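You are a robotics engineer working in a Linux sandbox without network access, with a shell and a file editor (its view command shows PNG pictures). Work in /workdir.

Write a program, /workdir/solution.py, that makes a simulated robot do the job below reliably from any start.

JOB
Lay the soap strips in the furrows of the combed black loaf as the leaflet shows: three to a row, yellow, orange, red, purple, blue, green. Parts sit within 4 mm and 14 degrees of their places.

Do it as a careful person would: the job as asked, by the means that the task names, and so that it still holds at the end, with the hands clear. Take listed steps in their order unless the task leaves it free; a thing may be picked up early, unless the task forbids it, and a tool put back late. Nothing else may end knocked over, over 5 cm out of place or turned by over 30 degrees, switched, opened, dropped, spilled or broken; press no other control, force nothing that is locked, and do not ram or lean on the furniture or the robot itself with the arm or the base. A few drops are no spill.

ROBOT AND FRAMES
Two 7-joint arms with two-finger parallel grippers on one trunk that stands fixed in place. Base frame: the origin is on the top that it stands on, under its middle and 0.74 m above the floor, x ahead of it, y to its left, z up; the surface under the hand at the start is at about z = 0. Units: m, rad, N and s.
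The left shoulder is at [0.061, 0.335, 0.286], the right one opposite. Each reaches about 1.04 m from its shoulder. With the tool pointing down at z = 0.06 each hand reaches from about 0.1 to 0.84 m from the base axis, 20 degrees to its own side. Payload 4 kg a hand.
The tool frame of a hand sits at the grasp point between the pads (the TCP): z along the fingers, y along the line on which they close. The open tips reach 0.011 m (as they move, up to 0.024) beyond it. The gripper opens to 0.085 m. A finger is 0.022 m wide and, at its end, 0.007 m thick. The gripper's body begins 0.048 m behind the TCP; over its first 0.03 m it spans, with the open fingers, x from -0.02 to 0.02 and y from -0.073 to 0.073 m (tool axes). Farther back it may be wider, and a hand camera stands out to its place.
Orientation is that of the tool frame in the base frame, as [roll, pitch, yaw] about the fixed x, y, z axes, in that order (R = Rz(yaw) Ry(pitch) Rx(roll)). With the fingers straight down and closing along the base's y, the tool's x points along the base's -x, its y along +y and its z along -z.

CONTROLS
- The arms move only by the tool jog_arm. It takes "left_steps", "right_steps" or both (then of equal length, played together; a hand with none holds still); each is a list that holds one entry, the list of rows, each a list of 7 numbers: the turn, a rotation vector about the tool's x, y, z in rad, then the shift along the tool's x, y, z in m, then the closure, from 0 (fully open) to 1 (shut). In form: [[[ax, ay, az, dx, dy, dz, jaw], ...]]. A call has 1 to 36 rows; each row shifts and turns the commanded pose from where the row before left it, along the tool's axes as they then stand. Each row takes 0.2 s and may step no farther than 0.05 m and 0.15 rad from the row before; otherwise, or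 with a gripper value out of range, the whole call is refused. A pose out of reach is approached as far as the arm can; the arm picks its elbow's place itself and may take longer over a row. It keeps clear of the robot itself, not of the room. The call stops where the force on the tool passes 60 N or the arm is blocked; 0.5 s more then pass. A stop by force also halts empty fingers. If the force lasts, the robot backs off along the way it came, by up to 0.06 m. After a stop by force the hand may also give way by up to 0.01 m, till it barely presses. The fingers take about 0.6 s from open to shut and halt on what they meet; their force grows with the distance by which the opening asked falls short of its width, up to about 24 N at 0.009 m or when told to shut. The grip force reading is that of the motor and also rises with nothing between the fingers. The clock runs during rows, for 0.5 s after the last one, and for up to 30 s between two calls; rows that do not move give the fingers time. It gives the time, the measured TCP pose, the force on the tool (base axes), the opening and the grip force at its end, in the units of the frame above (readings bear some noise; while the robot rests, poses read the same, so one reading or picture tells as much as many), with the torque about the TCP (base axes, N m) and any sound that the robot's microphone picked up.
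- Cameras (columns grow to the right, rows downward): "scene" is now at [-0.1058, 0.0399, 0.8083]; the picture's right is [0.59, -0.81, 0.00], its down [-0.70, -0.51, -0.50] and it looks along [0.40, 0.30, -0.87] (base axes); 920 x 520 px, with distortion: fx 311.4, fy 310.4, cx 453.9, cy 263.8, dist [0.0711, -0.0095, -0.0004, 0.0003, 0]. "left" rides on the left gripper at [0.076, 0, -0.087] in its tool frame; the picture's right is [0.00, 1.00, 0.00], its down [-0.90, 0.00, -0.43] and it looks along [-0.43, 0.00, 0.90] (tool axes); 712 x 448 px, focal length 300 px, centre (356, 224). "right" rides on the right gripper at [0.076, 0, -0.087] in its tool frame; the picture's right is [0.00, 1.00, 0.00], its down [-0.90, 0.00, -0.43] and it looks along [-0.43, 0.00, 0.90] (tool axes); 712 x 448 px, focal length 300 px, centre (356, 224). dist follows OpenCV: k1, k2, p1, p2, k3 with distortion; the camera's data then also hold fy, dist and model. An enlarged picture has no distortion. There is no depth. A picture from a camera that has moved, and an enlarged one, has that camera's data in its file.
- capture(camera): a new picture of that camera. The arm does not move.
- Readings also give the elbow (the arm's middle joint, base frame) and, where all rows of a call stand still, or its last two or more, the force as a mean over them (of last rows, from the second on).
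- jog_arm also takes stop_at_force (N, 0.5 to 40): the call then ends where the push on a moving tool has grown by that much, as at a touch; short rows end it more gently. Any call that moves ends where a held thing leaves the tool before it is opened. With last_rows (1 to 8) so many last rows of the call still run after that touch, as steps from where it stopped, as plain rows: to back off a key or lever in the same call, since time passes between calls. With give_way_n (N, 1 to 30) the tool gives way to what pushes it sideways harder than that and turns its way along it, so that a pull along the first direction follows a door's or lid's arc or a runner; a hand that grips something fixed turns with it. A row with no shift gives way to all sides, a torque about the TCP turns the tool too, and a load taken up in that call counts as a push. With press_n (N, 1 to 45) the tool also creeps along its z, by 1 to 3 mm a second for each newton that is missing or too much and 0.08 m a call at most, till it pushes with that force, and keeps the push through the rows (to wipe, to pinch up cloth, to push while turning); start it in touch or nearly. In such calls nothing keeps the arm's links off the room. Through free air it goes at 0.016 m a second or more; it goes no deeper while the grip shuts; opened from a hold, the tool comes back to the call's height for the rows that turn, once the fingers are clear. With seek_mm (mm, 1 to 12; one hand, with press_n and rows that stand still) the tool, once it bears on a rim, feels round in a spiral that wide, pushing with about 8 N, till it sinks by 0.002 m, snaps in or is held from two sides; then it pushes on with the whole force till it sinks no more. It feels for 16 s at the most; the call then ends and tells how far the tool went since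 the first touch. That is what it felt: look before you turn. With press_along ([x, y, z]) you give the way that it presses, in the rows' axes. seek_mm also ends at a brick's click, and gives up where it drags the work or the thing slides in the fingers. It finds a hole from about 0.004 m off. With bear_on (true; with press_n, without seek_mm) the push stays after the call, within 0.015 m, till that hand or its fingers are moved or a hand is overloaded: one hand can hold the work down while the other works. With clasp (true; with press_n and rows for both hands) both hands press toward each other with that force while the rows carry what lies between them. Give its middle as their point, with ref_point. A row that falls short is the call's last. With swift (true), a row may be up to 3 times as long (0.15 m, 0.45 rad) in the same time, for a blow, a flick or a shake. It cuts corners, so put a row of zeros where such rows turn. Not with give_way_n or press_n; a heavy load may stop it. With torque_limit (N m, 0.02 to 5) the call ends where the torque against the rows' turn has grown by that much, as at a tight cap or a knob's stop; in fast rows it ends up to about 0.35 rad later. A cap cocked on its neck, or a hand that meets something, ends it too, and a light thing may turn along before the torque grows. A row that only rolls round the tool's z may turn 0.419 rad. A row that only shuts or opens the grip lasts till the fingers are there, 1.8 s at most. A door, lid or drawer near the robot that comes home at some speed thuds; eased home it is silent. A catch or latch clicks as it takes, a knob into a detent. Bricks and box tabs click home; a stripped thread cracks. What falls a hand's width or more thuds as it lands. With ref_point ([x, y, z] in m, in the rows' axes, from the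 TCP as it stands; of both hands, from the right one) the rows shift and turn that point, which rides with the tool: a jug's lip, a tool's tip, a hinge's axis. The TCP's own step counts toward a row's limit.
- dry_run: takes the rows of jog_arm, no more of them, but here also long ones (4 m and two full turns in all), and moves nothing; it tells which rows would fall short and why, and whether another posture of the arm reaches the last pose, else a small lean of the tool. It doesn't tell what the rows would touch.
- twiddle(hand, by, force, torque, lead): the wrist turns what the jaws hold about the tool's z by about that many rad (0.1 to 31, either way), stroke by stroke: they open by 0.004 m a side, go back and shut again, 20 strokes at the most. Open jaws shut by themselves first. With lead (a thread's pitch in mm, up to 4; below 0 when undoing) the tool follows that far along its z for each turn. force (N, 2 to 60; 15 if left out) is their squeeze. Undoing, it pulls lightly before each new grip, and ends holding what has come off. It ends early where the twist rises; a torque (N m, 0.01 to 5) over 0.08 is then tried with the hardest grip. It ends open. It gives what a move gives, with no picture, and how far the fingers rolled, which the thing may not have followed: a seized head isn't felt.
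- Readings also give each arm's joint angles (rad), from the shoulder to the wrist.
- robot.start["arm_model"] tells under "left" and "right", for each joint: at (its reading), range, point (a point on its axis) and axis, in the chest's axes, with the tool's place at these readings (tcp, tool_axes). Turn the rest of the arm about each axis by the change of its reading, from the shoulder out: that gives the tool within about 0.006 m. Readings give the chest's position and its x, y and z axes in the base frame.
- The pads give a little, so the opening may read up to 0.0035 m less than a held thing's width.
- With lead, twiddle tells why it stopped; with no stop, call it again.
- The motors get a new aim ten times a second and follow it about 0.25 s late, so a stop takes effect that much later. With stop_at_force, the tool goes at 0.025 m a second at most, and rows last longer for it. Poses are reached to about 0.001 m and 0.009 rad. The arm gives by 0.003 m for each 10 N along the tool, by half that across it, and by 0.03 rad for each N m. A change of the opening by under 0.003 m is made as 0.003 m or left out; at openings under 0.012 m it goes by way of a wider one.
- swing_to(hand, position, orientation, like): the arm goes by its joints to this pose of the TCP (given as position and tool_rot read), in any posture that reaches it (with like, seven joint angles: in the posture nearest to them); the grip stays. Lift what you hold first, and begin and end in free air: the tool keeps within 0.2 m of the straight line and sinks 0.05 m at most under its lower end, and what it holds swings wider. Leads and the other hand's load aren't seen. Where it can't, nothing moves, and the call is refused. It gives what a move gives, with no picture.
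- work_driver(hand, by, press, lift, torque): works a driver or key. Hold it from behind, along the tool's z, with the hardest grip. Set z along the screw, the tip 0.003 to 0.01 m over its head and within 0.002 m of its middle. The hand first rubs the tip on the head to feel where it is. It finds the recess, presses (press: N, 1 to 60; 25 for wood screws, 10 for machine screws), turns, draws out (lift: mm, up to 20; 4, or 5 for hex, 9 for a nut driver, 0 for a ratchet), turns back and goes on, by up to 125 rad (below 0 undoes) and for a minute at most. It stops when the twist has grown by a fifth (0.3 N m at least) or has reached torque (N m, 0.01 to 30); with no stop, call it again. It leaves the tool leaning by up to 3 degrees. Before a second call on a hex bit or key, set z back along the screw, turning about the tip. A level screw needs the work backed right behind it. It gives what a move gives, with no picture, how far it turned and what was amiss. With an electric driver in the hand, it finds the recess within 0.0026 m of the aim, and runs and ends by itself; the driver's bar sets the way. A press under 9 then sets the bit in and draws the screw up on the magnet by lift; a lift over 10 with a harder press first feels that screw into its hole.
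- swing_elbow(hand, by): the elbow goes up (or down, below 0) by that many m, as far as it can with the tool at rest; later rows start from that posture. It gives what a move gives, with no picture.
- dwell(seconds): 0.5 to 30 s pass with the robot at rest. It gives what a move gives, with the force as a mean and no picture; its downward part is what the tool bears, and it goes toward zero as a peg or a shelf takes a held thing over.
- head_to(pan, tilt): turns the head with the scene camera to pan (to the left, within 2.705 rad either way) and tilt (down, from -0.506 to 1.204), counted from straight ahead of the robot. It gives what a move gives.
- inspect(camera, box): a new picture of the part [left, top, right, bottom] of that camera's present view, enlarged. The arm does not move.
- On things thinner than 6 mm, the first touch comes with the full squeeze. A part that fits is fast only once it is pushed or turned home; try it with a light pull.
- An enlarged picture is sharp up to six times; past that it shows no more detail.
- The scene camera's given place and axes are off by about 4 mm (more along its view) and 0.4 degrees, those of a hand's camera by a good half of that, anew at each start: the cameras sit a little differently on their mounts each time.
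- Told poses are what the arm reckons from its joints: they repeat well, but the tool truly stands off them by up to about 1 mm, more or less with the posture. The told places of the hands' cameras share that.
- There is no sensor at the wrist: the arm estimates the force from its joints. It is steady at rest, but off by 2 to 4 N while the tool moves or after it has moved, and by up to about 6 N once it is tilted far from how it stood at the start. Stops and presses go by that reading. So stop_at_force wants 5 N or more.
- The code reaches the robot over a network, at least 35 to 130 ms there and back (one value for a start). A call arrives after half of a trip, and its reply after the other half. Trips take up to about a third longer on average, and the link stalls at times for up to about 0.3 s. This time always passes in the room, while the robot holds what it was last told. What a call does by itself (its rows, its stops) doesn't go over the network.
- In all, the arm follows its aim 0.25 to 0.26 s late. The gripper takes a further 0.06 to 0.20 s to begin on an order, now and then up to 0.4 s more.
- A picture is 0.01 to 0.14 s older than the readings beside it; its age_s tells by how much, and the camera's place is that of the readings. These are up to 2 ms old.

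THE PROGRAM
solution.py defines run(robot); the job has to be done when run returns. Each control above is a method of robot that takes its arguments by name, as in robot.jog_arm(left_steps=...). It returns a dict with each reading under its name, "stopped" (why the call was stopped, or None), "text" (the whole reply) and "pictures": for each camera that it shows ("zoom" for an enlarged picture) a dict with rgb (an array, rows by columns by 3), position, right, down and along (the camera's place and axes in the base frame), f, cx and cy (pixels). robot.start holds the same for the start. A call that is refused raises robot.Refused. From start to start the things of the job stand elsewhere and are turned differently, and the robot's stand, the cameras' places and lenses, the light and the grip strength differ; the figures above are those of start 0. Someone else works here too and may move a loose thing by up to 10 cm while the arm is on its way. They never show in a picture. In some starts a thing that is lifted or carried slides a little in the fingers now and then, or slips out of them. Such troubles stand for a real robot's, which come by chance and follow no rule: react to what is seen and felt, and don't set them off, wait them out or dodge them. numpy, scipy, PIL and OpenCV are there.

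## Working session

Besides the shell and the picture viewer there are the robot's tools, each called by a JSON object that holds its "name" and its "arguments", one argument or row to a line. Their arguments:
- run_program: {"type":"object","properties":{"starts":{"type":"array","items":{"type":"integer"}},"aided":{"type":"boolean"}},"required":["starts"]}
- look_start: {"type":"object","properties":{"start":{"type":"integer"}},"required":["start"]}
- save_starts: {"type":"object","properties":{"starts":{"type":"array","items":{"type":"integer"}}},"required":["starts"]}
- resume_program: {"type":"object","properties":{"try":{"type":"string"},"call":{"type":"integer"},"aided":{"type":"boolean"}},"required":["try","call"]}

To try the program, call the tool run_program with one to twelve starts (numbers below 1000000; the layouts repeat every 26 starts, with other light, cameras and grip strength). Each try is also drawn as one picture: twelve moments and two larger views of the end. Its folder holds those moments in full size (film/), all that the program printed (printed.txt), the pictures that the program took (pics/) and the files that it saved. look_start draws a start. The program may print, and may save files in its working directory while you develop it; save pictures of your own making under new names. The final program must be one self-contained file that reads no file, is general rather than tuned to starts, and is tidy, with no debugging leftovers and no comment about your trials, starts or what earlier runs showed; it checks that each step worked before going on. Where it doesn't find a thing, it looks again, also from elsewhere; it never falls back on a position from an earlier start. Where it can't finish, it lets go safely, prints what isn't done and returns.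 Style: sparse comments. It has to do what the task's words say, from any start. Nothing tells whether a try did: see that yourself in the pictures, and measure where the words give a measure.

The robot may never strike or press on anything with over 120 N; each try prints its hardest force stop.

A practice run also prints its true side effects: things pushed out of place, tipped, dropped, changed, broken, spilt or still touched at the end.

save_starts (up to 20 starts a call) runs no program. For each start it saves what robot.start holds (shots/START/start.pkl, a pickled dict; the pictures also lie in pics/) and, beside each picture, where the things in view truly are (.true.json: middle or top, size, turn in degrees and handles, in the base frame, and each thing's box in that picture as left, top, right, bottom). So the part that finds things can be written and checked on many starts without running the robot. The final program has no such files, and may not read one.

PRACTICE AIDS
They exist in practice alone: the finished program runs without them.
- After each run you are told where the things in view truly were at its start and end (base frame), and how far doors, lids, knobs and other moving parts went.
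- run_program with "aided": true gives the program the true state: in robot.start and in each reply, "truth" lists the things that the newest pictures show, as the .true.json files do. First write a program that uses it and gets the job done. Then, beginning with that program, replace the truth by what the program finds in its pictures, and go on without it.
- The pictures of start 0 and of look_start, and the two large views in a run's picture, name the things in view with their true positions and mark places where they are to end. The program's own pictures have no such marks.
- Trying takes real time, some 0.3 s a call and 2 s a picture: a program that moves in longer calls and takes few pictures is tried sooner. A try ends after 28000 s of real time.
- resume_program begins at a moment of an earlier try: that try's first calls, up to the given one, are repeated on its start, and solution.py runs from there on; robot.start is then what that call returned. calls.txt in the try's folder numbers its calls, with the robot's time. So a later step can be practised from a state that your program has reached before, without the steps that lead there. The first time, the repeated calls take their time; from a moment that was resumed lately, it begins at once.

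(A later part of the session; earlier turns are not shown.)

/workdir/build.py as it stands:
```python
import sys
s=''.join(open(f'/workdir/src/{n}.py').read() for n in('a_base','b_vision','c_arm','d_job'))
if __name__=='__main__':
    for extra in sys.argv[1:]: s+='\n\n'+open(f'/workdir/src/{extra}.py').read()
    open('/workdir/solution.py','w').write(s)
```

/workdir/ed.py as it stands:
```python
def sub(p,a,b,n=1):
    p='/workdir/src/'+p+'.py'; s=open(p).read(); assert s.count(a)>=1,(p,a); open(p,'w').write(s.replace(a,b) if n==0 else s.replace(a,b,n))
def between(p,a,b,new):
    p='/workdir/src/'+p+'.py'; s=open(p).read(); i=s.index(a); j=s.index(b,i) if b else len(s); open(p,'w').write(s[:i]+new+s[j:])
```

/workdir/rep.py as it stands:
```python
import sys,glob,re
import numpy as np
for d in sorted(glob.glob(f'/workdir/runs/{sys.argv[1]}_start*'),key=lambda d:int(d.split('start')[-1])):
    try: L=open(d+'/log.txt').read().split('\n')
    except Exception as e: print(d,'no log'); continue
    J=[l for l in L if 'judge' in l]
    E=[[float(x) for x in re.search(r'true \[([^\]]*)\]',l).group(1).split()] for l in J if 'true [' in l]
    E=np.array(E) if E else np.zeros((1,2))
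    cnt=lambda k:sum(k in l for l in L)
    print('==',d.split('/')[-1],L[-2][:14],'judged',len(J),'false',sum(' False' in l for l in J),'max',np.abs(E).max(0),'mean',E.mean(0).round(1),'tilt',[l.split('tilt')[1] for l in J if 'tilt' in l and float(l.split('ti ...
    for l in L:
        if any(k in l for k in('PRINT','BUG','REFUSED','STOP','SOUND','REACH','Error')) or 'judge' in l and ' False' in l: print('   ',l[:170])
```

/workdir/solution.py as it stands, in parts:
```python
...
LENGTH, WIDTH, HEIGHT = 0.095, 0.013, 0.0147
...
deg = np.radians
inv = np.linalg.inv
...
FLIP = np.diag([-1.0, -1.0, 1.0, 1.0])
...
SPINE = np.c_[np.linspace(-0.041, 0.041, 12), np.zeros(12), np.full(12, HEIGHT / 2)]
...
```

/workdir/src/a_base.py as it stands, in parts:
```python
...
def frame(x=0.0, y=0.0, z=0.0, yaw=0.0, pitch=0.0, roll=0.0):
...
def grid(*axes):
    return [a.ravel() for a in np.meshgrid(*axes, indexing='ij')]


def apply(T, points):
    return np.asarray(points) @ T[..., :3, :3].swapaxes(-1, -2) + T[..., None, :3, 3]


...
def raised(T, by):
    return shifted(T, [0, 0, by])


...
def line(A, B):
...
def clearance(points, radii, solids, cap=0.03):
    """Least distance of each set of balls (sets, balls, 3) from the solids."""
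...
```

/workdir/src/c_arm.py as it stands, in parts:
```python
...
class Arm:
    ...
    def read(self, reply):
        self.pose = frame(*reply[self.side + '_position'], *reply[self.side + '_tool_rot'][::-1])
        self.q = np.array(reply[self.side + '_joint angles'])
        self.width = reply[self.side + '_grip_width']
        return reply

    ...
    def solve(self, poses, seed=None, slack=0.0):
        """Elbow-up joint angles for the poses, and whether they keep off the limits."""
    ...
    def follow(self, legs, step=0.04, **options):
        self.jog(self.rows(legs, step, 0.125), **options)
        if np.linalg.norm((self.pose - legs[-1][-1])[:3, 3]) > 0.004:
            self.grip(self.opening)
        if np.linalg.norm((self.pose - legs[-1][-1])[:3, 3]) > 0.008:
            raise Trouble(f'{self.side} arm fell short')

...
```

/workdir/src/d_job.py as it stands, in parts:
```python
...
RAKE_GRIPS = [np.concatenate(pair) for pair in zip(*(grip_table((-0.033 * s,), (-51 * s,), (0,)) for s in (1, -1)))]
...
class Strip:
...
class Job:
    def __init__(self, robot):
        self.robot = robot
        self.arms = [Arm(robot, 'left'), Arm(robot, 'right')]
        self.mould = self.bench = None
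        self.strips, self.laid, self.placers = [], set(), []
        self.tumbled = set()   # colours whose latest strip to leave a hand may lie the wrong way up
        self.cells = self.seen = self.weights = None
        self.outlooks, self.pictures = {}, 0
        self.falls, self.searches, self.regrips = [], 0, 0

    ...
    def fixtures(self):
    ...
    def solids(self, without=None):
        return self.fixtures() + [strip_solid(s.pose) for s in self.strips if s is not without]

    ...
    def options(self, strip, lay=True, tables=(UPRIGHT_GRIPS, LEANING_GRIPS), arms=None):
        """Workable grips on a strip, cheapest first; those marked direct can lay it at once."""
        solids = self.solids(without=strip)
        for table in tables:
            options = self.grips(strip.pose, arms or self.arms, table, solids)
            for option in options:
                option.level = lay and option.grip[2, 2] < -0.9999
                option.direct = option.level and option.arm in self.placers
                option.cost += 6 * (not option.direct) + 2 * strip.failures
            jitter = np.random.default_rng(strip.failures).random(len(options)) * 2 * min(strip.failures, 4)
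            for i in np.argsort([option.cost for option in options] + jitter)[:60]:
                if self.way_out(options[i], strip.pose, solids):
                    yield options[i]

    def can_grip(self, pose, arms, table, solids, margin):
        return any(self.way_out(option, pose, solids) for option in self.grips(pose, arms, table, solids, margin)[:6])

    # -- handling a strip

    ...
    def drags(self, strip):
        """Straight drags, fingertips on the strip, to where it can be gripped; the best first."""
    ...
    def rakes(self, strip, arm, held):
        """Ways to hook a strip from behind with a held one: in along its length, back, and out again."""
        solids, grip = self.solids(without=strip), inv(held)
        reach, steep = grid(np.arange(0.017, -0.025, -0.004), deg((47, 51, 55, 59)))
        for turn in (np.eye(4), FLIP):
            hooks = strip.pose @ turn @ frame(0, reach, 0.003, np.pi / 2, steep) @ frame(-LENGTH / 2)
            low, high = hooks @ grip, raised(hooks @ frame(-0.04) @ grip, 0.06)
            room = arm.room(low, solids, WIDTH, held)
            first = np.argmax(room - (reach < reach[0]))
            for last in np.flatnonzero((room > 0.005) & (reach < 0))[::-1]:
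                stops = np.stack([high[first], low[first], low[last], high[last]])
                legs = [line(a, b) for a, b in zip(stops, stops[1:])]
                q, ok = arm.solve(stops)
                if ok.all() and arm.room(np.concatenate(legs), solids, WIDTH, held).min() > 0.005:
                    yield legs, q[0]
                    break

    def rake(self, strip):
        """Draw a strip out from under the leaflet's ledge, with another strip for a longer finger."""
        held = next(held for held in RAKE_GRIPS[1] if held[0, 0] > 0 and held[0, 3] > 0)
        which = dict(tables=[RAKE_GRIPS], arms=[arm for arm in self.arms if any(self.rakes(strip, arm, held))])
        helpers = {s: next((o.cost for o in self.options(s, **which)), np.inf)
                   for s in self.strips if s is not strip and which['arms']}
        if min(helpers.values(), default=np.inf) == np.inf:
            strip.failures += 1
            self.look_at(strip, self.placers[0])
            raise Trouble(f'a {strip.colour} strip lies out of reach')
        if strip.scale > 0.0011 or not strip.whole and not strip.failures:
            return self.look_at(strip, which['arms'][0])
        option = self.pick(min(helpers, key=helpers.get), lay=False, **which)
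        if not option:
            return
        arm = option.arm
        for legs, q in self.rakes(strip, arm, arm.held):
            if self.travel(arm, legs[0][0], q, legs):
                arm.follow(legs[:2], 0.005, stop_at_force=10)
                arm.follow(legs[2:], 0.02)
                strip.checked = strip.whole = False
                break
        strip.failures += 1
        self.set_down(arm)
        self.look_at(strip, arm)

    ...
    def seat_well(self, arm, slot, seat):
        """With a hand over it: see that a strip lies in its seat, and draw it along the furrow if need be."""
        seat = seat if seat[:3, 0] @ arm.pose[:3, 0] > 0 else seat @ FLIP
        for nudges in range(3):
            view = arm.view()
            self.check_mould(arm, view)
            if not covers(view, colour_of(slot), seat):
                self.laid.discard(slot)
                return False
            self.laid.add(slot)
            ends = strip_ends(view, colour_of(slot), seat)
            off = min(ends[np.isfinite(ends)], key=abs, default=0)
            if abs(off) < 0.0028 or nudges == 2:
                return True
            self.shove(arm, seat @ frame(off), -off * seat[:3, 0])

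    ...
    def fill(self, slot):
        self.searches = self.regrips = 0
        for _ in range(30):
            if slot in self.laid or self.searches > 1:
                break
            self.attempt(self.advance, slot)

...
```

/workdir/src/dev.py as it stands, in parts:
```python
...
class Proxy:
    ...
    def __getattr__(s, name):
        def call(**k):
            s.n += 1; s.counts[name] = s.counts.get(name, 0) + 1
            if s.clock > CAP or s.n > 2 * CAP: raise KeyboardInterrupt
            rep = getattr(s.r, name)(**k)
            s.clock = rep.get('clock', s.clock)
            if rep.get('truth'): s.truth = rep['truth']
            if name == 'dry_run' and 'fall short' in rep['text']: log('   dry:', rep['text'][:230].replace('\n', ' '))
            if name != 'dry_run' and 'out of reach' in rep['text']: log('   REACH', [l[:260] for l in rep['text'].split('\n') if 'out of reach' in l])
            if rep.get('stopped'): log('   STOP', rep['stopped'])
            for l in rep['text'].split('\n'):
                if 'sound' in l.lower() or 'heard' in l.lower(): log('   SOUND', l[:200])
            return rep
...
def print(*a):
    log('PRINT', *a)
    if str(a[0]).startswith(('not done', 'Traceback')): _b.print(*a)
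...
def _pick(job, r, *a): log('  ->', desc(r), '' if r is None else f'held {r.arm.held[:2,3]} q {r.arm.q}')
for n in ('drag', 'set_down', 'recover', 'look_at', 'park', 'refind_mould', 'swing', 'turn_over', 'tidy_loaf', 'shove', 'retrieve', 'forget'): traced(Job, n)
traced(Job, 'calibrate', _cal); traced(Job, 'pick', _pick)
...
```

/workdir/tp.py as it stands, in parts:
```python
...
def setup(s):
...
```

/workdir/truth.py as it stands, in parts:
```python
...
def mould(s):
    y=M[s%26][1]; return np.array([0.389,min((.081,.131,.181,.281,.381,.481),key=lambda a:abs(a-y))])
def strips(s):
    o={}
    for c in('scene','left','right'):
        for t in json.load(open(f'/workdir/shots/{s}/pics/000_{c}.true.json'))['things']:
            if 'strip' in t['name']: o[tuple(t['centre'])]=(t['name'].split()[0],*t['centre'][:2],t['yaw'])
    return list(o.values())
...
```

```bash
cd /workdir && python - <<'E'
from ed import *
between('d_job','        solids, grip = self.solids(without=strip), inv(held)\n        reach','    def rake(self','''        solids = self.solids(without=strip)
        reach, steep = grid(np.arange(0.017, -0.035, -0.003), deg((47, 51, 55, 59)))
        for turn in (np.eye(4), FLIP):
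            low = strip.pose @ turn @ frame(0, reach, 0.003, np.pi / 2, steep) @ frame(-LENGTH / 2) @ inv(held)
            high = raised(low[steep == steep.max()], 0.047)
            room, gate = arm.room(low, solids, WIDTH, held), high[np.argmax(arm.room(high, solids, WIDTH, held))]
            first = np.argmax(room - (reach < reach[0]))
            for last in np.flatnonzero((room > 0.005) & (reach < 0))[::-1]:
                stops = np.stack([raised(gate, 0.07), gate, low[first], low[last], gate, raised(gate, 0.07)])
                legs = [line(a, b) for a, b in zip(stops, stops[1:])]
                q, ok = arm.solve(stops)
                if ok.all() and arm.room(np.concatenate(legs), solids, WIDTH, held).min() > 0.004:
                    yield legs, q[0]
                    break

''')
sub('d_job','''                arm.follow(legs[:2], 0.005, stop_at_force=10)
                arm.follow(legs[2:], 0.02)
''','''                arm.follow(legs, 0.005, stop_at_force=10)
''')
sub('d_job','in along its length, back, and out again.','in, back and out again.')
E
cat > t.py <<'E'
from tp import *
job=setup(8); arm=job.arms[0]
np.set_printoptions(precision=4,suppress=True,linewidth=200)
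held = next(held for held in RAKE_GRIPS[1] if held[0, 0] > 0 and held[0, 3] > 0)
for u,v,a in ((.129,.076,90),(.135,0,90),(.14,-.1,85),(.15,.1,90),(.122,.15,90),(.13,-.15,95),(.13,0,75)):
    t=Strip('green',False); t.pose=job.mould@frame(u,v,0,deg(a)); job.strips.append(t)
    for arm in job.arms[:1]:
        for legs,q in job.rakes(t,arm,held):
            print(u,v,arm.side,[(inv(job.mould)@T@held@frame(LENGTH/2))[:3,3] for T in (legs[1][0],legs[2][0],legs[2][-1])],[np.degrees(np.arcsin(T[0,2])).round() for T in (legs[2][0],legs[2][-1])],np.array([arm.room(l,job.solids(t),WIDTH,held).min().round(4) for l in legs]))
    t0=time.time(); p=next(job.drags(t),None); print('  drag',p and (p.move,p.cost),time.time()-t0)
    job.strips.remove(t)
E
python t.py
cat > t2.py <<'E'
# coverage: random lone strips near fixtures
from tp import *
rng=np.random.default_rng(int(sys.argv[1])); s=int(sys.argv[1])
job=setup(s); job.strips=[]; job.laid={(0,0)}
held = next(held for held in RAKE_GRIPS[1] if held[0, 0] > 0 and held[0, 3] > 0)
F=job.fixtures(); n=0; res={}
while n<70:
    u,v,a=rng.uniform(-.13,.15),rng.uniform(-.26,.26),rng.choice([rng.uniform(0,180),rng.normal(90,8)])
    P=job.mould@frame(u,v,0,deg(a))
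    if clearance(apply(P,SPINE)[None],WIDTH/2,F)[0]<0: continue
    t=Strip('green',False); t.pose=P; job.strips=[t]
    if any(job.options(t)): continue
    n+=1; t0=time.time(); p=next(job.drags(t),None)
    k='drag' if p else 'rake' if any(any(job.rakes(t,a,held)) for a in job.arms) else 'NONE'
    res[k]=res.get(k,0)+1
    if k=='NONE' or time.time()-t0>15: print(k,round(u,3),round(v,3),round(a),round(time.time()-t0),flush=True)
print(s,res)
E
(timeout 560 python t2.py 8 > a.txt & timeout 560 python t2.py 7 > b.txt; wait); cat a.txt b.txt
```

```text
0.129 0.076 left [array([0.11 , 0.076, 0.05 ]), array([0.146, 0.076, 0.003]), array([0.113, 0.076, 0.003])] [np.float64(4.0), np.float64(-8.0)] [0.0155 0.0134 0.0072 0.0061 0.0155]
  drag None 0.08492684364318848
0.135 0 left [array([0.11, 0.  , 0.05]), array([ 0.152, -0.   ,  0.003]), array([0.113, 0.   , 0.003])] [np.float64(4.0), np.float64(-8.0)] [0.0155 0.0133 0.0072 0.0061 0.0155]
  drag None 0.0684816837310791
0.14 -0.1 left [array([ 0.1091, -0.0973,  0.05  ]), array([ 0.1569, -0.1015,  0.003 ]), array([ 0.1121, -0.0976,  0.003 ])] [np.float64(4.0), np.float64(-8.0)] [0.0164 0.0114 0.0065 0.0054 0.0164]
  drag None 0.06877899169921875
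0.15 0.1 left [array([0.116, 0.1  , 0.05 ]), array([0.167, 0.1  , 0.003]), array([0.116, 0.1  , 0.003])] [np.float64(4.0), np.float64(-8.0)] [0.0095 0.0045 0.005  0.0102 0.0095]
  drag None 0.06523323059082031
0.122 0.15 left [array([0.109, 0.15 , 0.05 ]), array([0.139, 0.15 , 0.003]), array([0.112, 0.15 , 0.003])] [np.float64(0.0), np.float64(-8.0)] [0.0165 0.0126 0.0062 0.0051 0.0165]
  drag None 0.07250857353210449
0.13 -0.15 left [array([ 0.1081, -0.1519,  0.05  ]), array([ 0.1469, -0.1485,  0.003 ]), array([ 0.1111, -0.1517,  0.003 ])] [np.float64(4.0), np.float64(-8.0)] [0.0163 0.0128 0.0054 0.0043 0.0163]
  drag None 0.07827472686767578
0.13 0 left [array([0.1087, 0.0057, 0.05  ]), array([ 0.1464, -0.0044,  0.003 ]), array([0.1145, 0.0041, 0.003 ])] [np.float64(4.0), np.float64(-8.0)] [0.0169 0.0123 0.0074 0.0053 0.0169]
  drag None 0.0716245174407959
NONE 0.148 -0.142 97 1
NONE 0.146 -0.012 9 0
8 {'drag': 48, 'rake': 20, 'NONE': 2}
NONE 0.141 -0.148 121 1
NONE 0.139 -0.11 55 1
NONE 0.141 -0.094 8 0
NONE 0.147 0.041 10 0
NONE 0.148 0.055 13 0
NONE 0.145 -0.021 139 1
7 {'rake': 18, 'drag': 46, 'NONE': 6}
```

```bash
cd /workdir && python - <<'E'
from ed import *
sub('d_job','''            off = min(ends[np.isfinite(ends)], key=abs, default=0)
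''','''            off = ends.mean() if abs(ends[0] - ends[1]) < 0.003 else min(ends[np.isfinite(ends)], key=abs, default=0)
''')
sub('d_job','''            if slot in self.laid or self.searches > 1:
                break
''','''            if slot in self.laid or self.searches > 1 or self.steps > 250:
                break
            self.steps += 1
''')
sub('d_job','self.falls, self.searches, self.regrips = [], 0, 0','self.falls, self.steps, self.searches, self.regrips = [], 0, 0, 0')
sub('dev',"'retrieve', 'forget')","'retrieve', 'forget', 'rake')")
sub('dev',"if 'out of reach' in l])","if 'out of reach' in l], [a.q for a in JOB.arms])")
E
python build.py dev
```

```text
(no output)
```

{"name": "run_program", "arguments": {
  "starts": [8,9,10,11,12,13,14,15,16],
  "aided": true
}}

```text
start 8: the program ran to its end; ended at 1306 s after 973 calls; force stops 0; side effects: none; picture: runs/026_start8/film.png
truly, at the start (base frame, m): yellow soap strip middle [0.088, -0.159, 0.007], turned 77.0 degrees; yellow soap strip middle [0.304, 0.32, 0.007], turned -18.0 degrees; yellow soap strip middle [0.361, 0.379, 0.007], turned -13.0 degrees; orange soap strip middle [0.15, 0.019, 0.007], turned 69.0 degrees; orange soap strip middle [0.22, -0.078, 0.007], turned -3.0 degrees; orange soap strip middle [0.48, -0.148, 0.007], turned -79.0 degrees; red soap strip middle [0.149, -0.265, 0.007], turned -166.0 degrees; red soap strip middle [0.24, 0.142, 0.007], turned 1.0 degrees; red soap strip middle [0.26, 0.014, 0.007], turned -11.0 degrees; purple soap strip middle [0.092, 0.165, 0.007], turned 129.0 degrees; purple soap strip middle [0.177, 0.388, 0.007], turned 13.0 degrees; purple soap strip middle [0.239, 0.075, 0.007], turned 13.0 degrees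; blue soap strip middle [0.222, 0.209, 0.007], turned 12.0 degrees; blue soap strip middle [0.209, -0.139, 0.007], turned 19.0 degrees; blue soap strip middle [0.391, -0.254, 0.007], turned 1.0 degrees; green soap strip middle [0.409, -0.167, 0.007], turned -70.0 degrees
truly, at the end (base frame, m): yellow soap strip middle [0.426, -0.018, 0.099], turned 90.0 degrees; yellow soap strip middle [0.426, 0.179, 0.099], turned -90.0 degrees; yellow soap strip middle [0.426, 0.081, 0.099], turned -90.0 degrees; orange soap strip middle [0.412, -0.017, 0.099], turned 90.0 degrees; orange soap strip middle [0.411, 0.081, 0.099], turned -90.0 degrees; orange soap strip middle [0.411, 0.181, 0.099], turned 90.0 degrees; red soap strip middle [0.396, 0.081, 0.099], turned -90.0 degrees; red soap strip middle [0.397, -0.016, 0.099], turned -90.0 degrees; red soap strip middle [0.397, 0.18, 0.099], turned -90.0 degrees; purple soap strip middle [0.381, -0.017, 0.099], turned -90.0 degrees; purple soap strip middle [0.381, 0.177, 0.099], turned 90.0 degrees; purple soap strip middle [0.381, 0.081, 0.099], turned 90.0 degrees; blue soap strip middle [0.367, 0.181, 0.099], turned -90.0 degrees; blue soap strip middle [0.367, 0.082, 0.099], turned 90.0 degrees; blue soap strip middle [0.367, -0.017, 0.099], turned 90.0 degrees; green soap strip middle [0.352, 0.08, 0.099], turned -90.0 degrees
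not done: CAP

start 9: the program ran to its end; ended at 866 s after 616 calls; force stops 0; side effects: none; picture: runs/026_start9/film.png
truly, at the start (base frame, m): yellow soap strip middle [0.256, 0.458, 0.007], turned -5.0 degrees; yellow soap strip middle [0.216, 0.682, 0.007], turned 1.0 degrees; yellow soap strip middle [0.45, 0.712, 0.007], turned 12.0 degrees; orange soap strip middle [0.09, 0.574, 0.007], turned -161.0 degrees; orange soap strip middle [0.516, 0.215, 0.007], turned -16.0 degrees; orange soap strip middle [0.494, 0.474, 0.007], turned 100.0 degrees; red soap strip middle [0.388, 0.247, 0.007], turned 166.0 degrees; red soap strip middle [0.125, 0.419, 0.007], turned 76.0 degrees; red soap strip middle [0.168, 0.372, 0.007], turned 89.0 degrees; purple soap strip middle [0.205, 0.633, 0.007], turned -163.0 degrees; purple soap strip middle [0.313, 0.731, 0.007], turned 7.0 degrees; purple soap strip middle [0.249, 0.416, 0.007], turned 1.0 degrees; blue soap strip middle [0.242, 0.576, 0.007], turned 12.0 degrees; blue soap strip middle [0.244, 0.352, 0.007], turned 138.0 degrees; blue soap strip middle [0.324, 0.171, 0.007], turned -124.0 degrees; green soap strip middle [0.179, 0.201, 0.007], turned -151.0 degrees
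truly, at the end (base frame, m): yellow soap strip middle [0.426, 0.58, 0.099], turned -90.0 degrees; yellow soap strip middle [0.426, 0.483, 0.099], turned -90.0 degrees; yellow soap strip middle [0.426, 0.384, 0.099], turned -90.0 degrees; orange soap strip middle [0.411, 0.384, 0.099], turned 90.0 degrees; orange soap strip middle [0.411, 0.482, 0.099], turned 90.0 degrees; orange soap strip middle [0.412, 0.581, 0.099], turned 90.0 degrees; red soap strip middle [0.396, 0.384, 0.099], turned -90.0 degrees; red soap strip middle [0.396, 0.58, 0.099], turned 90.0 degrees; red soap strip middle [0.397, 0.483, 0.099], turned 90.0 degrees; purple soap strip middle [0.382, 0.384, 0.099], turned 90.0 degrees; purple soap strip middle [0.381, 0.483, 0.099], turned -90.0 degrees; purple soap strip middle [0.382, 0.58, 0.099], turned 90.0 degrees; blue soap strip middle [0.367, 0.481, 0.099], turned -90.0 degrees; blue soap strip middle [0.367, 0.581, 0.099], turned -90.0 degrees; blue soap strip middle [0.367, 0.382, 0.099], turned -90.0 degrees; green soap strip middle [0.352, 0.481, 0.099], turned -90.0 degrees

start 10: the program ran to its end; ended at 726 s after 535 calls; force stops 0; side effects: none; picture: runs/026_start10/film.png
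truly, at the start (base frame, m): yellow soap strip middle [0.261, 0.446, 0.007], turned 37.0 degrees; yellow soap strip middle [0.168, 0.628, 0.007], turned 97.0 degrees; yellow soap strip middle [0.506, 0.722, 0.007], turned -169.0 degrees; orange soap strip middle [0.118, 0.478, 0.007], turned -98.0 degrees; orange soap strip middle [0.206, 0.319, 0.007], turned 29.0 degrees; orange soap strip middle [0.179, 0.126, 0.007], turned 41.0 degrees; red soap strip middle [0.376, 0.163, 0.007], turned -10.0 degrees; red soap strip middle [0.37, 0.709, 0.007], turned -6.0 degrees; red soap strip middle [0.198, 0.251, 0.007], turned -18.0 degrees; purple soap strip middle [0.088, 0.726, 0.007], turned 132.0 degrees; purple soap strip middle [0.391, 0.754, 0.007], turned 10.0 degrees; purple soap strip middle [0.171, 0.388, 0.007], turned 2.0 degrees; blue soap strip middle [0.256, 0.565, 0.007], turned -1.0 degrees; blue soap strip middle [0.315, 0.257, 0.007], turned -177.0 degrees; blue soap strip middle [0.164, 0.19, 0.007], turned 2.0 degrees; green soap strip middle [0.527, 0.153, 0.007], turned 156.0 degrees
truly, at the end (base frame, m): yellow soap strip middle [0.426, 0.481, 0.099], turned 90.0 degrees; yellow soap strip middle [0.426, 0.383, 0.099], turned 90.0 degrees; yellow soap strip middle [0.426, 0.577, 0.099], turned 90.0 degrees; orange soap strip middle [0.411, 0.482, 0.099], turned -90.0 degrees; orange soap strip middle [0.412, 0.58, 0.099], turned 90.0 degrees; orange soap strip middle [0.411, 0.384, 0.099], turned -90.0 degrees; red soap strip middle [0.397, 0.382, 0.099], turned 90.0 degrees; red soap strip middle [0.396, 0.58, 0.099], turned -90.0 degrees; red soap strip middle [0.396, 0.482, 0.099], turned 90.0 degrees; purple soap strip middle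 [0.381, 0.481, 0.099], turned 90.0 degrees; purple soap strip middle [0.382, 0.382, 0.099], turned -90.0 degrees; purple soap strip middle [0.382, 0.581, 0.099], turned 90.0 degrees; blue soap strip middle [0.366, 0.382, 0.099], turned -90.0 degrees; blue soap strip middle [0.366, 0.481, 0.099], turned -90.0 degrees; blue soap strip middle [0.367, 0.579, 0.099], turned 90.0 degrees; green soap strip middle [0.352, 0.381, 0.099], turned 90.0 degrees

start 11: the program ran to its end; ended at 1300 s after 602 calls; force stops 0; side effects: rb blue0 is still touched; picture: runs/026_start11/film.png
truly, at the start (base frame, m): yellow soap strip middle [0.092, -0.016, 0.007], turned 79.0 degrees; yellow soap strip middle [0.214, 0.264, 0.007], turned 0.0 degrees; yellow soap strip middle [0.365, 0.306, 0.007], turned -11.0 degrees; orange soap strip middle [0.126, 0.213, 0.007], turned -111.0 degrees; orange soap strip middle [0.261, -0.143, 0.007], turned -1.0 degrees; orange soap strip middle [0.485, -0.099, 0.007], turned -83.0 degrees; red soap strip middle [0.148, -0.062, 0.007], turned -101.0 degrees; red soap strip middle [0.231, 0.156, 0.007], turned -4.0 degrees; red soap strip middle [0.387, -0.163, 0.007], turned -7.0 degrees; purple soap strip middle [0.168, 0.339, 0.007], turned -157.0 degrees; purple soap strip middle [0.3, 0.375, 0.007], turned 15.0 degrees; purple soap strip middle [0.262, 0.057, 0.007], turned -21.0 degrees; blue soap strip middle [0.239, 0.215, 0.007], turned 15.0 degrees; blue soap strip middle [0.264, -0.063, 0.007], turned 37.0 degrees; blue soap strip middle [0.594, -0.176, 0.007], turned 10.0 degrees; green soap strip middle [0.254, -0.224, 0.007], turned 24.0 degrees
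truly, at the end (base frame, m): yellow soap strip middle [0.426, -0.017, 0.099], turned 90.0 degrees; yellow soap strip middle [0.214, 0.284, 0.007], turned -4.0 degrees; yellow soap strip middle [0.426, 0.082, 0.099], turned -90.0 degrees; orange soap strip middle [0.411, 0.178, 0.099], turned -90.0 degrees; orange soap strip middle [0.411, -0.018, 0.099], turned 90.0 degrees; orange soap strip middle [0.411, 0.08, 0.099], turned 90.0 degrees; red soap strip middle [0.396, 0.081, 0.099], turned -90.0 degrees; red soap strip middle [0.396, -0.017, 0.099], turned -90.0 degrees; red soap strip middle [0.396, 0.18, 0.099], turned 90.0 degrees; purple soap strip middle [0.382, 0.18, 0.099], turned -90.0 degrees; purple soap strip middle [0.382, 0.082, 0.099], turned -90.0 degrees; purple soap strip middle [0.381, -0.016, 0.099], turned -90.0 degrees; blue soap strip middle [0.31, -0.016, 0.121], turned -90.0 degrees; blue soap strip middle [0.264, -0.063, 0.007], turned 37.0 degrees; blue soap strip middle [0.594, -0.176, 0.007], turned 10.0 degrees; green soap strip middle [0.254, -0.224, 0.007], turned 24.0 degrees
not done: CAP

start 12: the program ran to its end; ended at 886 s after 623 calls; force stops 0; side effects: none; picture: runs/026_start12/film.png
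truly, at the start (base frame, m): yellow soap strip middle [0.166, 0.307, 0.007], turned 101.0 degrees; yellow soap strip middle [0.1, 0.529, 0.007], turned -170.0 degrees; yellow soap strip middle [0.379, 0.517, 0.007], turned 3.0 degrees; orange soap strip middle [0.034, 0.114, 0.007], turned 76.0 degrees; orange soap strip middle [0.454, 0.045, 0.007], turned -13.0 degrees; red soap strip middle [0.107, 0.035, 0.007], turned 44.0 degrees; red soap strip middle [0.185, 0.187, 0.007], turned -9.0 degrees; purple soap strip middle [0.255, 0.578, 0.007], turned 6.0 degrees; purple soap strip middle [0.367, 0.565, 0.007], turned -168.0 degrees; purple soap strip middle [0.263, 0.249, 0.007], turned 33.0 degrees; blue soap strip middle [0.261, 0.425, 0.007], turned -3.0 degrees; blue soap strip middle [0.273, 0.116, 0.007], turned 97.0 degrees; blue soap strip middle [0.359, -0.028, 0.007], turned -35.0 degrees; green soap strip middle [0.213, 0.061, 0.007], turned 125.0 degrees; green soap strip middle [0.256, 0.493, 0.007], turned 6.0 degrees; green soap strip middle [0.255, 0.358, 0.007], turned 4.0 degrees
truly, at the end (base frame, m): yellow soap strip middle [0.426, 0.283, 0.099], turned -89.0 degrees; yellow soap strip middle [0.426, 0.182, 0.099], turned 90.0 degrees; yellow soap strip middle [0.426, 0.379, 0.099], turned 90.0 degrees; orange soap strip middle [0.412, 0.281, 0.099], turned -90.0 degrees; orange soap strip middle [0.411, 0.38, 0.099], turned 90.0 degrees; orange soap strip middle [0.411, 0.182, 0.099], turned -90.0 degrees; red soap strip middle [0.397, 0.183, 0.099], turned 90.0 degrees; red soap strip middle [0.396, 0.281, 0.099], turned -90.0 degrees; red soap strip middle [0.396, 0.38, 0.099], turned 90.0 degrees; purple soap strip middle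 [0.381, 0.28, 0.099], turned -90.0 degrees; purple soap strip middle [0.382, 0.182, 0.099], turned 91.0 degrees; purple soap strip middle [0.381, 0.379, 0.099], turned 90.0 degrees; blue soap strip middle [0.367, 0.281, 0.099], turned -90.0 degrees; blue soap strip middle [0.366, 0.379, 0.099], turned 90.0 degrees; blue soap strip middle [0.367, 0.182, 0.099], turned -90.0 degrees; green soap strip middle [0.351, 0.182, 0.099], turned 90.0 degrees

start 13: the program ran to its end; ended at 946 s after 690 calls; force stops 0; side effects: none; picture: runs/026_start13/film.png
truly, at the start (base frame, m): yellow soap strip middle [0.241, 0.257, 0.007], turned 15.0 degrees; yellow soap strip middle [0.34, 0.591, 0.007], turned 3.0 degrees; yellow soap strip middle [0.348, 0.519, 0.007], turned -168.0 degrees; orange soap strip middle [0.256, 0.507, 0.007], turned -67.0 degrees; orange soap strip middle [0.353, -0.052, 0.007], turned 8.0 degrees; orange soap strip middle [0.484, 0.066, 0.007], turned -9.0 degrees; red soap strip middle [0.249, 0.194, 0.007], turned 2.0 degrees; red soap strip middle [0.196, 0.127, 0.007], turned -16.0 degrees; purple soap strip middle [0.459, 0.574, 0.007], turned 18.0 degrees; purple soap strip middle [0.087, 0.176, 0.007], turned 180.0 degrees; blue soap strip middle [0.251, 0.401, 0.007], turned 14.0 degrees; blue soap strip middle [0.12, -0.035, 0.007], turned -124.0 degrees; blue soap strip middle [0.491, 0.012, 0.007], turned -8.0 degrees; green soap strip middle [0.34, 0.043, 0.007], turned 157.0 degrees; green soap strip middle [0.157, 0.266, 0.007], turned 103.0 degrees; green soap strip middle [0.236, 0.355, 0.007], turned -7.0 degrees
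truly, at the end (base frame, m): yellow soap strip middle [0.427, 0.182, 0.099], turned -90.0 degrees; yellow soap strip middle [0.426, 0.28, 0.099], turned -90.0 degrees; yellow soap strip middle [0.426, 0.377, 0.099], turned 90.0 degrees; orange soap strip middle [0.412, 0.181, 0.099], turned -90.0 degrees; orange soap strip middle [0.412, 0.378, 0.099], turned 90.0 degrees; orange soap strip middle [0.411, 0.283, 0.099], turned 90.0 degrees; red soap strip middle [0.396, 0.281, 0.099], turned 90.0 degrees; red soap strip middle [0.397, 0.379, 0.099], turned -90.0 degrees; red soap strip middle [0.397, 0.182, 0.099], turned -90.0 degrees; purple soap strip middle [0.381, 0.282, 0.099], turned -90.0 degrees; purple soap strip middle [0.382, 0.183, 0.099], turned -90.0 degrees; purple soap strip middle [0.382, 0.378, 0.099], turned 90.0 degrees; blue soap strip middle [0.367, 0.381, 0.099], turned 90.0 degrees; blue soap strip middle [0.366, 0.279, 0.099], turned -90.0 degrees; blue soap strip middle [0.367, 0.182, 0.099], turned -90.0 degrees; green soap strip middle [0.352, 0.281, 0.099], turned -91.0 degrees

start 14: the program ran to its end; ended at 696 s after 474 calls; force stops 0; side effects: none; picture: runs/026_start14/film.png
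truly, at the start (base frame, m): yellow soap strip middle [0.269, 0.147, 0.007], turned -157.0 degrees; yellow soap strip middle [0.242, 0.38, 0.007], turned 1.0 degrees; yellow soap strip middle [0.476, 0.334, 0.007], turned -85.0 degrees; orange soap strip middle [0.248, 0.211, 0.007], turned -5.0 degrees; orange soap strip middle [0.26, -0.047, 0.007], turned -176.0 degrees; orange soap strip middle [0.192, -0.275, 0.007], turned 71.0 degrees; red soap strip middle [0.463, -0.188, 0.007], turned -97.0 degrees; red soap strip middle [0.487, 0.121, 0.007], turned 77.0 degrees; red soap strip middle [0.22, -0.133, 0.007], turned -112.0 degrees; purple soap strip middle [0.23, 0.343, 0.007], turned -178.0 degrees; purple soap strip middle [0.389, 0.365, 0.007], turned -16.0 degrees; purple soap strip middle [0.243, 0.069, 0.007], turned 26.0 degrees; blue soap strip middle [0.128, 0.003, 0.007], turned 80.0 degrees; blue soap strip middle [0.362, -0.143, 0.007], turned -9.0 degrees; blue soap strip middle [0.384, -0.221, 0.007], turned 158.0 degrees; green soap strip middle [0.249, -0.202, 0.007], turned 0.0 degrees
truly, at the end (base frame, m): yellow soap strip middle [0.426, -0.015, 0.099], turned -90.0 degrees; yellow soap strip middle [0.426, 0.18, 0.099], turned 90.0 degrees; yellow soap strip middle [0.426, 0.08, 0.099], turned -90.0 degrees; orange soap strip middle [0.411, -0.017, 0.099], turned -90.0 degrees; orange soap strip middle [0.411, 0.081, 0.099], turned 90.0 degrees; orange soap strip middle [0.412, 0.181, 0.099], turned 90.0 degrees; red soap strip middle [0.397, 0.08, 0.099], turned -90.0 degrees; red soap strip middle [0.396, 0.18, 0.099], turned 90.0 degrees; red soap strip middle [0.397, -0.017, 0.099], turned -90.0 degrees; purple soap strip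 middle [0.381, 0.18, 0.099], turned -90.0 degrees; purple soap strip middle [0.381, -0.017, 0.099], turned -90.0 degrees; purple soap strip middle [0.382, 0.081, 0.099], turned 90.0 degrees; blue soap strip middle [0.367, 0.081, 0.099], turned 90.0 degrees; blue soap strip middle [0.367, 0.18, 0.099], turned -90.0 degrees; blue soap strip middle [0.367, -0.016, 0.099], turned -90.0 degrees; green soap strip middle [0.352, 0.18, 0.099], turned 90.0 degrees

start 15: the program ran to its end; ended at 813 s after 579 calls; force stops 0; side effects: none; picture: runs/026_start15/film.png
truly, at the start (base frame, m): yellow soap strip middle [0.248, 0.211, 0.007], turned 0.0 degrees; yellow soap strip middle [0.455, 0.41, 0.007], turned -166.0 degrees; orange soap strip middle [0.247, 0.325, 0.007], turned -9.0 degrees; orange soap strip middle [0.101, 0.224, 0.007], turned 80.0 degrees; orange soap strip middle [0.388, -0.048, 0.007], turned 10.0 degrees; red soap strip middle [0.268, -0.065, 0.007], turned -156.0 degrees; red soap strip middle [0.233, 0.249, 0.007], turned 174.0 degrees; red soap strip middle [0.468, -0.151, 0.007], turned -165.0 degrees; purple soap strip middle [0.22, 0.462, 0.007], turned -81.0 degrees; purple soap strip middle [0.402, 0.47, 0.007], turned -176.0 degrees; purple soap strip middle [0.179, 0.143, 0.007], turned 38.0 degrees; blue soap strip middle [0.249, 0.29, 0.007], turned 0.0 degrees; blue soap strip middle [0.203, 0.016, 0.007], turned 32.0 degrees; blue soap strip middle [0.504, -0.065, 0.007], turned 5.0 degrees; green soap strip middle [0.206, -0.174, 0.007], turned -128.0 degrees; green soap strip middle [0.305, 0.425, 0.007], turned 7.0 degrees
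truly, at the end (base frame, m): yellow soap strip middle [0.426, 0.278, 0.099], turned 90.0 degrees; yellow soap strip middle [0.427, 0.182, 0.099], turned -90.0 degrees; yellow soap strip middle [0.426, 0.082, 0.099], turned 90.0 degrees; orange soap strip middle [0.411, 0.083, 0.099], turned 90.0 degrees; orange soap strip middle [0.411, 0.278, 0.099], turned 90.0 degrees; orange soap strip middle [0.411, 0.181, 0.099], turned 91.0 degrees; red soap strip middle [0.397, 0.083, 0.099], turned -90.0 degrees; red soap strip middle [0.396, 0.278, 0.099], turned -90.0 degrees; red soap strip middle [0.397, 0.182, 0.099], turned -90.0 degrees; purple soap strip middle [0.381, 0.278, 0.099], turned -90.0 degrees; purple soap strip middle [0.382, 0.083, 0.099], turned 90.0 degrees; purple soap strip middle [0.381, 0.181, 0.099], turned 90.0 degrees; blue soap strip middle [0.367, 0.278, 0.099], turned 90.0 degrees; blue soap strip middle [0.367, 0.083, 0.099], turned 90.0 degrees; blue soap strip middle [0.367, 0.181, 0.099], turned 89.0 degrees; green soap strip middle [0.352, 0.082, 0.099], turned -90.0 degrees

start 16: the program ran to its end; ended at 867 s after 643 calls; force stops 0; side effects: none; picture: runs/026_start16/film.png
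truly, at the start (base frame, m): yellow soap strip middle [0.254, 0.209, 0.007], turned 4.0 degrees; yellow soap strip middle [0.24, 0.68, 0.007], turned -11.0 degrees; yellow soap strip middle [0.397, 0.605, 0.007], turned 1.0 degrees; orange soap strip middle [0.259, 0.561, 0.007], turned -22.0 degrees; orange soap strip middle [0.373, 0.163, 0.007], turned 163.0 degrees; orange soap strip middle [0.088, 0.153, 0.007], turned -121.0 degrees; red soap strip middle [0.263, 0.158, 0.007], turned -14.0 degrees; red soap strip middle [0.279, 0.467, 0.007], turned -129.0 degrees; red soap strip middle [0.15, 0.276, 0.007], turned -78.0 degrees; purple soap strip middle [0.484, 0.652, 0.007], turned -74.0 degrees; purple soap strip middle [0.361, 0.682, 0.007], turned -10.0 degrees; purple soap strip middle [0.261, 0.318, 0.007], turned -36.0 degrees; blue soap strip middle [0.253, 0.635, 0.007], turned -173.0 degrees; blue soap strip middle [0.499, 0.056, 0.007], turned 18.0 degrees; blue soap strip middle [0.358, 0.083, 0.007], turned 149.0 degrees; green soap strip middle [0.232, 0.096, 0.007], turned 153.0 degrees
truly, at the end (base frame, m): yellow soap strip middle [0.426, 0.381, 0.099], turned 90.0 degrees; yellow soap strip middle [0.426, 0.284, 0.099], turned -90.0 degrees; yellow soap strip middle [0.426, 0.48, 0.099], turned -90.0 degrees; orange soap strip middle [0.411, 0.283, 0.099], turned -90.0 degrees; orange soap strip middle [0.412, 0.48, 0.099], turned 90.0 degrees; orange soap strip middle [0.411, 0.38, 0.099], turned -90.0 degrees; red soap strip middle [0.396, 0.281, 0.099], turned 90.0 degrees; red soap strip middle [0.396, 0.38, 0.099], turned 90.0 degrees; red soap strip middle [0.397, 0.479, 0.099], turned 90.0 degrees; purple soap strip middle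 [0.381, 0.283, 0.099], turned -90.0 degrees; purple soap strip middle [0.382, 0.38, 0.099], turned -90.0 degrees; purple soap strip middle [0.382, 0.479, 0.099], turned -90.0 degrees; blue soap strip middle [0.367, 0.48, 0.099], turned 90.0 degrees; blue soap strip middle [0.367, 0.381, 0.099], turned 90.0 degrees; blue soap strip middle [0.367, 0.284, 0.099], turned 90.0 degrees; green soap strip middle [0.352, 0.283, 0.099], turned 90.0 degrees
```

```bash
cd /workdir && python - <<'E'
s=open('rep.py').read()
s=s.replace("    for l in L:\n        if any","    seen={}\n    for l in L:\n        k=l[14:50]; seen[k]=seen.get(k,0)+1\n        if seen[k]>2: continue\n        if any").replace("'forget')","'forget','rake')")
open('rep.py','w').write(s)
E
python rep.py 026
```

```text
== 026_start8 [ 974 1306.1]  judged 16 false 0 max [1.4 1.3] mean [0.4 0.2] tilt [] {'pick': 44, 'set_down': 9, 'drag': 15, 'look_at': 9, 'turn_over': 2, 'tidy_loaf': 26, 'calibrate': 2, 'forget': 5, 'rake': 6}
    [  36   53.5] PRINT the fingers found no purple strip between them
    [ 217  316.4]    STOP stopped in row 5 (right hand): the held thing left the tool; the commanded pose is now the measured one
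    [ 217  316.4] PRINT right arm stopped in row 5 (right hand): the held thing left the tool; the commanded pose is now the measured one
    [ 249  354.9]    STOP stopped in row 17 (right hand): the held thing left the tool; the commanded pose is now the measured one
    [ 249  354.9]    SOUND heard: thud
    [ 249  354.9] PRINT right arm stopped in row 17 (right hand): the held thing left the tool; the commanded pose is now the measured one
    [ 386  559.6]    STOP stopped in row 7 (right hand): the held thing left the tool; the commanded pose is now the measured one
    [ 386  559.6] PRINT right arm stopped in row 7 (right hand): the held thing left the tool; the commanded pose is now the measured one
    [ 439  637.1] BUG dy_loaf()
    TypeError: 'NoneType' object is not subscriptable
    [ 439  637.1] PRINT 'NoneType' object is not subscriptable
    [ 452  649.6] BUG dy_loaf()
    TypeError: 'NoneType' object is not subscriptable
    [ 452  649.6] PRINT 'NoneType' object is not subscriptable
    [ 787 1024.3]    STOP stopped in row 3 (right hand): the held thing left the tool; the commanded pose is now the measured one
    [ 787 1024.3] PRINT right arm stopped in row 3 (right hand): the held thing left the tool; the commanded pose is now the measured one
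    [ 974 1306.1] PRINT not done: CAP
== 026_start9 [ 616  866.2]  judged 18 false 0 max [1.2 1.6] mean [0.2 0.5] tilt [] {'pick': 36, 'set_down': 14, 'drag': 5, 'look_at': 5, 'tidy_loaf': 1, 'calibrate': 1, 'forget': 13}
== 026_start10 [ 535  726.0]  judged 18 false 0 max [1.3 1.9] mean [ 0.5 -0.1] tilt [] {'pick': 30, 'set_down': 11, 'tidy_loaf': 1, 'calibrate': 1, 'forget': 1}
    [  52   67.4] PRINT the fingers found no yellow strip between them
== 026_start11 [ 603 1300.2]  judged 11 false 0 max [1.  1.7] mean [0.3 0.5] tilt [] {'pick': 51, 'set_down': 6, 'drag': 37, 'look_at': 36, 'calibrate': 2, 'forget': 8, 'rake': 37}
    [  57  152.1] PRINT a green strip lies out of reach
    [  63  172.5] PRINT a yellow strip lies out of reach
    [  69  193.3] PRINT a green strip lies out of reach
    [  75  213.3] PRINT a yellow strip lies out of reach
    [ 527 1218.3]    STOP stopped in row 4 (right hand): the held thing left the tool; the commanded pose is now the measured one
    [ 527 1218.3] PRINT right arm stopped in row 4 (right hand): the held thing left the tool; the commanded pose is now the measured one
    [ 556 1248.6]    STOP stopped in row 5 (right hand): the held thing left the tool; the commanded pose is now the measured one
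    [ 556 1248.6] PRINT right arm stopped in row 5 (right hand): the held thing left the tool; the commanded pose is now the measured one
    [ 603 1300.2] PRINT not done: CAP
== 026_start12 [ 623  886.4]  judged 18 false 0 max [1.6 1.9] mean [-0.2 -0.1] tilt [] {'pick': 39, 'set_down': 15, 'drag': 3, 'look_at': 2, 'shove': 1, 'tidy_loaf': 1, 'calibrate': 1, 'forget': 2}
== 026_start13 [ 690  946.2]  judged 18 false 0 max [3.3 2.1] mean [-0.6 -0.4] tilt [' 30'] {'pick': 44, 'set_down': 19, 'look_at': 3, 'tidy_loaf': 1, 'calibrate': 1, 'forget': 1}
    [  53   82.5] PRINT the fingers found no yellow strip between them
    [ 234  314.6]    STOP stopped in row 4 (left hand): the held thing left the tool; the commanded pose is now the measured one
    [ 234  314.6] PRINT left arm stopped in row 4 (left hand): the held thing left the tool; the commanded pose is now the measured one
    [ 642  879.8]    STOP stopped in row 4 (right hand): the held thing left the tool; the commanded pose is now the measured one
    [ 642  879.8] PRINT right arm stopped in row 4 (right hand): the held thing left the tool; the commanded pose is now the measured one
== 026_start14 [ 474  696.4]  judged 18 false 0 max [2.1 2.1] mean [1.2 0.4] tilt [] {'pick': 23, 'set_down': 5, 'drag': 5, 'look_at': 2, 'tidy_loaf': 1, 'calibrate': 2, 'rake': 1}
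    [  26   59.0] PRINT a yellow strip lies out of reach
== 026_start15 [ 579  813.2]  judged 18 false 0 max [2.5 1.8] mean [ 0.6 -0.6] tilt [] {'pick': 30, 'set_down': 12, 'drag': 1, 'shove': 1, 'tidy_loaf': 1, 'calibrate': 1}
== 026_start16 [ 643  867.3]  judged 18 false 0 max [1.6 3. ] mean [0.9 0.2] tilt [] {'pick': 34, 'set_down': 14, 'drag': 2, 'look_at': 1, 'turn_over': 1, 'tidy_loaf': 1, 'calibrate': 1, 'forget': 1}
    [ 156  218.9] PRINT the fingers found no orange strip between them
    [ 413  584.8]    STOP stopped in row 11 (right hand): the held thing left the tool; the commanded pose is now the measured one
    [ 413  584.8]    SOUND heard: thud
    [ 413  584.8] PRINT right arm stopped in row 11 (right hand): the held thing left the tool; the commanded pose is now the measured one
```

```bash
cd /workdir && f(){ cut -c1-${3:-150} runs/026_start$1/log.txt | awk -v a=$2 -v b=$4 '{n=substr($0,2,4)+0} n>=a&&n<=b' | grep -v "TROUBLE\|PRINT\|park\|recover\|ends"; }; f 8 20 130 130 | head -40; grep -A12 -m1 "BUG" runs/026_start8/log.txt | cut -c1-170; f 8 200 150 300
```

```text
[  20   22.7]   mould [0.3887 0.0806] 0.02 mount [-0.0009 -0.0002  0.0016  0.0009  0.0009 -0.0006] cast [1.0734 1.002  0.9235] vie
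[  20   22.7] survey
[  23   30.0]   known 19 seen 0.57 True green(0.518,0.156,90) yellow(0.360,0.379,167) green(0.222,0.259,-179) blue(0.221,0.208,12)
[  23   30.0] drag green(0.518,0.156,90)
[  23   30.0] rake green(0.518,0.156,90)
[  23   30.0] pick blue(0.208,-0.139,22)
[  23   30.0]   -> None 
[  23   30.0] drag green(0.518,0.156,90)
[  23   30.0] rake green(0.518,0.156,90)
[  23   30.0] pick red(0.148,-0.266,14)
[  23   30.0] look_at red(0.148,-0.266,14) left
[  26   35.4] forget blue(0.230,-0.170,70)
[  26   35.4]   -> None 
[  26   35.4] drag green(0.518,0.156,90)
[  26   35.4] rake green(0.518,0.156,90)
[  26   35.4] pick red(0.148,-0.266,14)
[  26   35.4] look_at red(0.148,-0.266,14) left
[  29   37.9]   -> None 
[  29   37.9] drag green(0.518,0.156,90)
[  29   37.9] rake green(0.518,0.156,90)
[  29   37.9] pick purple(0.091,0.164,130)
[  39   56.6] forget purple(0.091,0.165,129)
[  39   56.6] drag green(0.518,0.156,90)
[  39   56.6] rake green(0.518,0.156,90)
[  39   56.6] pick purple(0.042,0.240,129)
[  39   56.6] look_at purple(0.042,0.240,129) left
[  42   61.6]   -> None 
[  42   61.6] drag green(0.518,0.156,90)
[  42   61.6] rake green(0.518,0.156,90)
[  42   61.6] pick purple(0.043,0.238,129)
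[  49   71.2]   -> <left direct=False gap=30 w=0.0127 at=-0.052 p=51 r=0> held [ 0.013 -0.   ] q [ 0.518  1.068 -0.853  1.901  0.3
[  54   95.3] set_down left
[  55   95.3]    dry: left hand would fall short: row 19 (row 19: joint 6 at its end (1 is at the shoulder); short by 0.004 m and 
[  56   95.3]    dry: left hand would fall short: row 21 (row 21: joint 6 at its end (1 is at the shoulder); short by 0.004 m and 
[  65  112.5] look_at green(0.518,0.156,90) left
[  68  117.8] forget green(0.518,0.156,90)
[  68  117.8] drag blue(0.390,-0.256,2)
[  68  117.8] look_at blue(0.390,-0.256,2) left
[  71  128.9] drag blue(0.391,-0.255,1)
[  79  148.4] pick yellow(0.087,-0.160,77)
[ 439  637.1] BUG dy_loaf()
    ~~~~~~~~~~~~~~^^
  File "solution.py", line 1703, in g
    try: r = f(self, *a, **k)
             ~^^^^^^^^^^^^^^^
  File "solution.py", line 1487, in tidy_loaf
    if attempt % 3 == 2 or not self.retrieve(arm, Strip(colour, True), pose):
                               ~~~~~~~~~~~~~^^^^^^^^^^^^^^^^^^^^^^^^^^^^^^^^
  File "solution.py", line 1702, in g
    log(name, *map(desc, a))
    ~~~^^^^^^^^^^^^^^^^^^^^^
  File "solution.py", line 1692, in desc
    if isinstance(x, Strip): return f'{x.colour}({x.pose[0,3]:.3f},{x.pose[1,3]:.3f},{np.degrees(heading(x.pose)):.0f})'
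[ 206  298.7]   judge (1, 1) True true [ 0.  -0.2] z 0.099 yaw -90.0 tilt 0
[ 206  298.7] pick orange(0.479,-0.147,102)
[ 209  304.5]   -> None 
[ 209  304.5] pick orange(0.481,-0.147,101)
[ 217  316.4]    STOP stopped in row 5 (right hand): the held thing left the tool; the commanded pose is now the measured one
[ 220  319.4] pick orange(0.490,-0.191,101)
[ 224  321.8]   POSTURE True False true [-1.2  0.3] z 0.007 yaw -79.0 tilt 0
[ 231  329.9]   -> <right direct=True gap=21 w=0.0127 at=0.000 p=0 r=0> held [-0.0002 -0.0006] q [ 0.653  0.586  0.515  1.78  -0.365  0.869 -1.353]
[ 231  329.9] lay <right direct=True gap=21 w=0.0127 at=0.000 p=0 r=0> (1, 2)
[ 239  341.5]   judge (1, 2) True true [0.2 1.1] z 0.099 yaw 90.0 tilt 0
[ 239  341.5] pick red(0.260,0.014,169)
[ 247  351.2]   -> <right direct=True gap=22 w=0.0127 at=0.000 p=0 r=0> held [-0.     -0.0014] q [ 0.606  0.543 -0.611  1.929  0.424  0.798  1.504]
[ 247  351.2] lay <right direct=True gap=22 w=0.0127 at=0.000 p=0 r=0> (2, 0)
[ 249  354.9]    STOP stopped in row 17 (right hand): the held thing left the tool; the commanded pose is now the measured one
[ 249  354.9]    SOUND heard: thud
[ 252  358.0] tidy_loaf
[ 258  363.8] pick red(0.239,0.142,2)
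[ 266  372.2]   -> <right direct=True gap=19 w=0.0127 at=-0.023 p=0 r=0> held [ 0.0233 -0.0002] q [ 1.203  0.639 -0.07   1.599  0.051  0.904 -1.264]
[ 266  372.2] lay <right direct=True gap=19 w=0.0127 at=-0.023 p=0 r=0> (2, 0)
[ 276  383.6]   judge (2, 0) True true [-0.2  0.7] z 0.099 yaw -90.0 tilt 0
[ 276  383.6] pick red(0.149,-0.266,14)
[ 276  383.6] look_at red(0.149,-0.266,14) left
[ 279  387.1]   -> None 
[ 279  387.1] pick red(0.148,-0.266,15)
[ 290  408.1]   -> <left direct=False gap=22 w=0.0127 at=0.023 p=0 r=0> held [-0.023  0.   ] q [ 1.398  0.848  0.03   1.161 -0.026  1.133 -1.62 ]
[ 290  408.1] set_down left
[ 297  417.8] pick red(0.239,-0.009,60)
```

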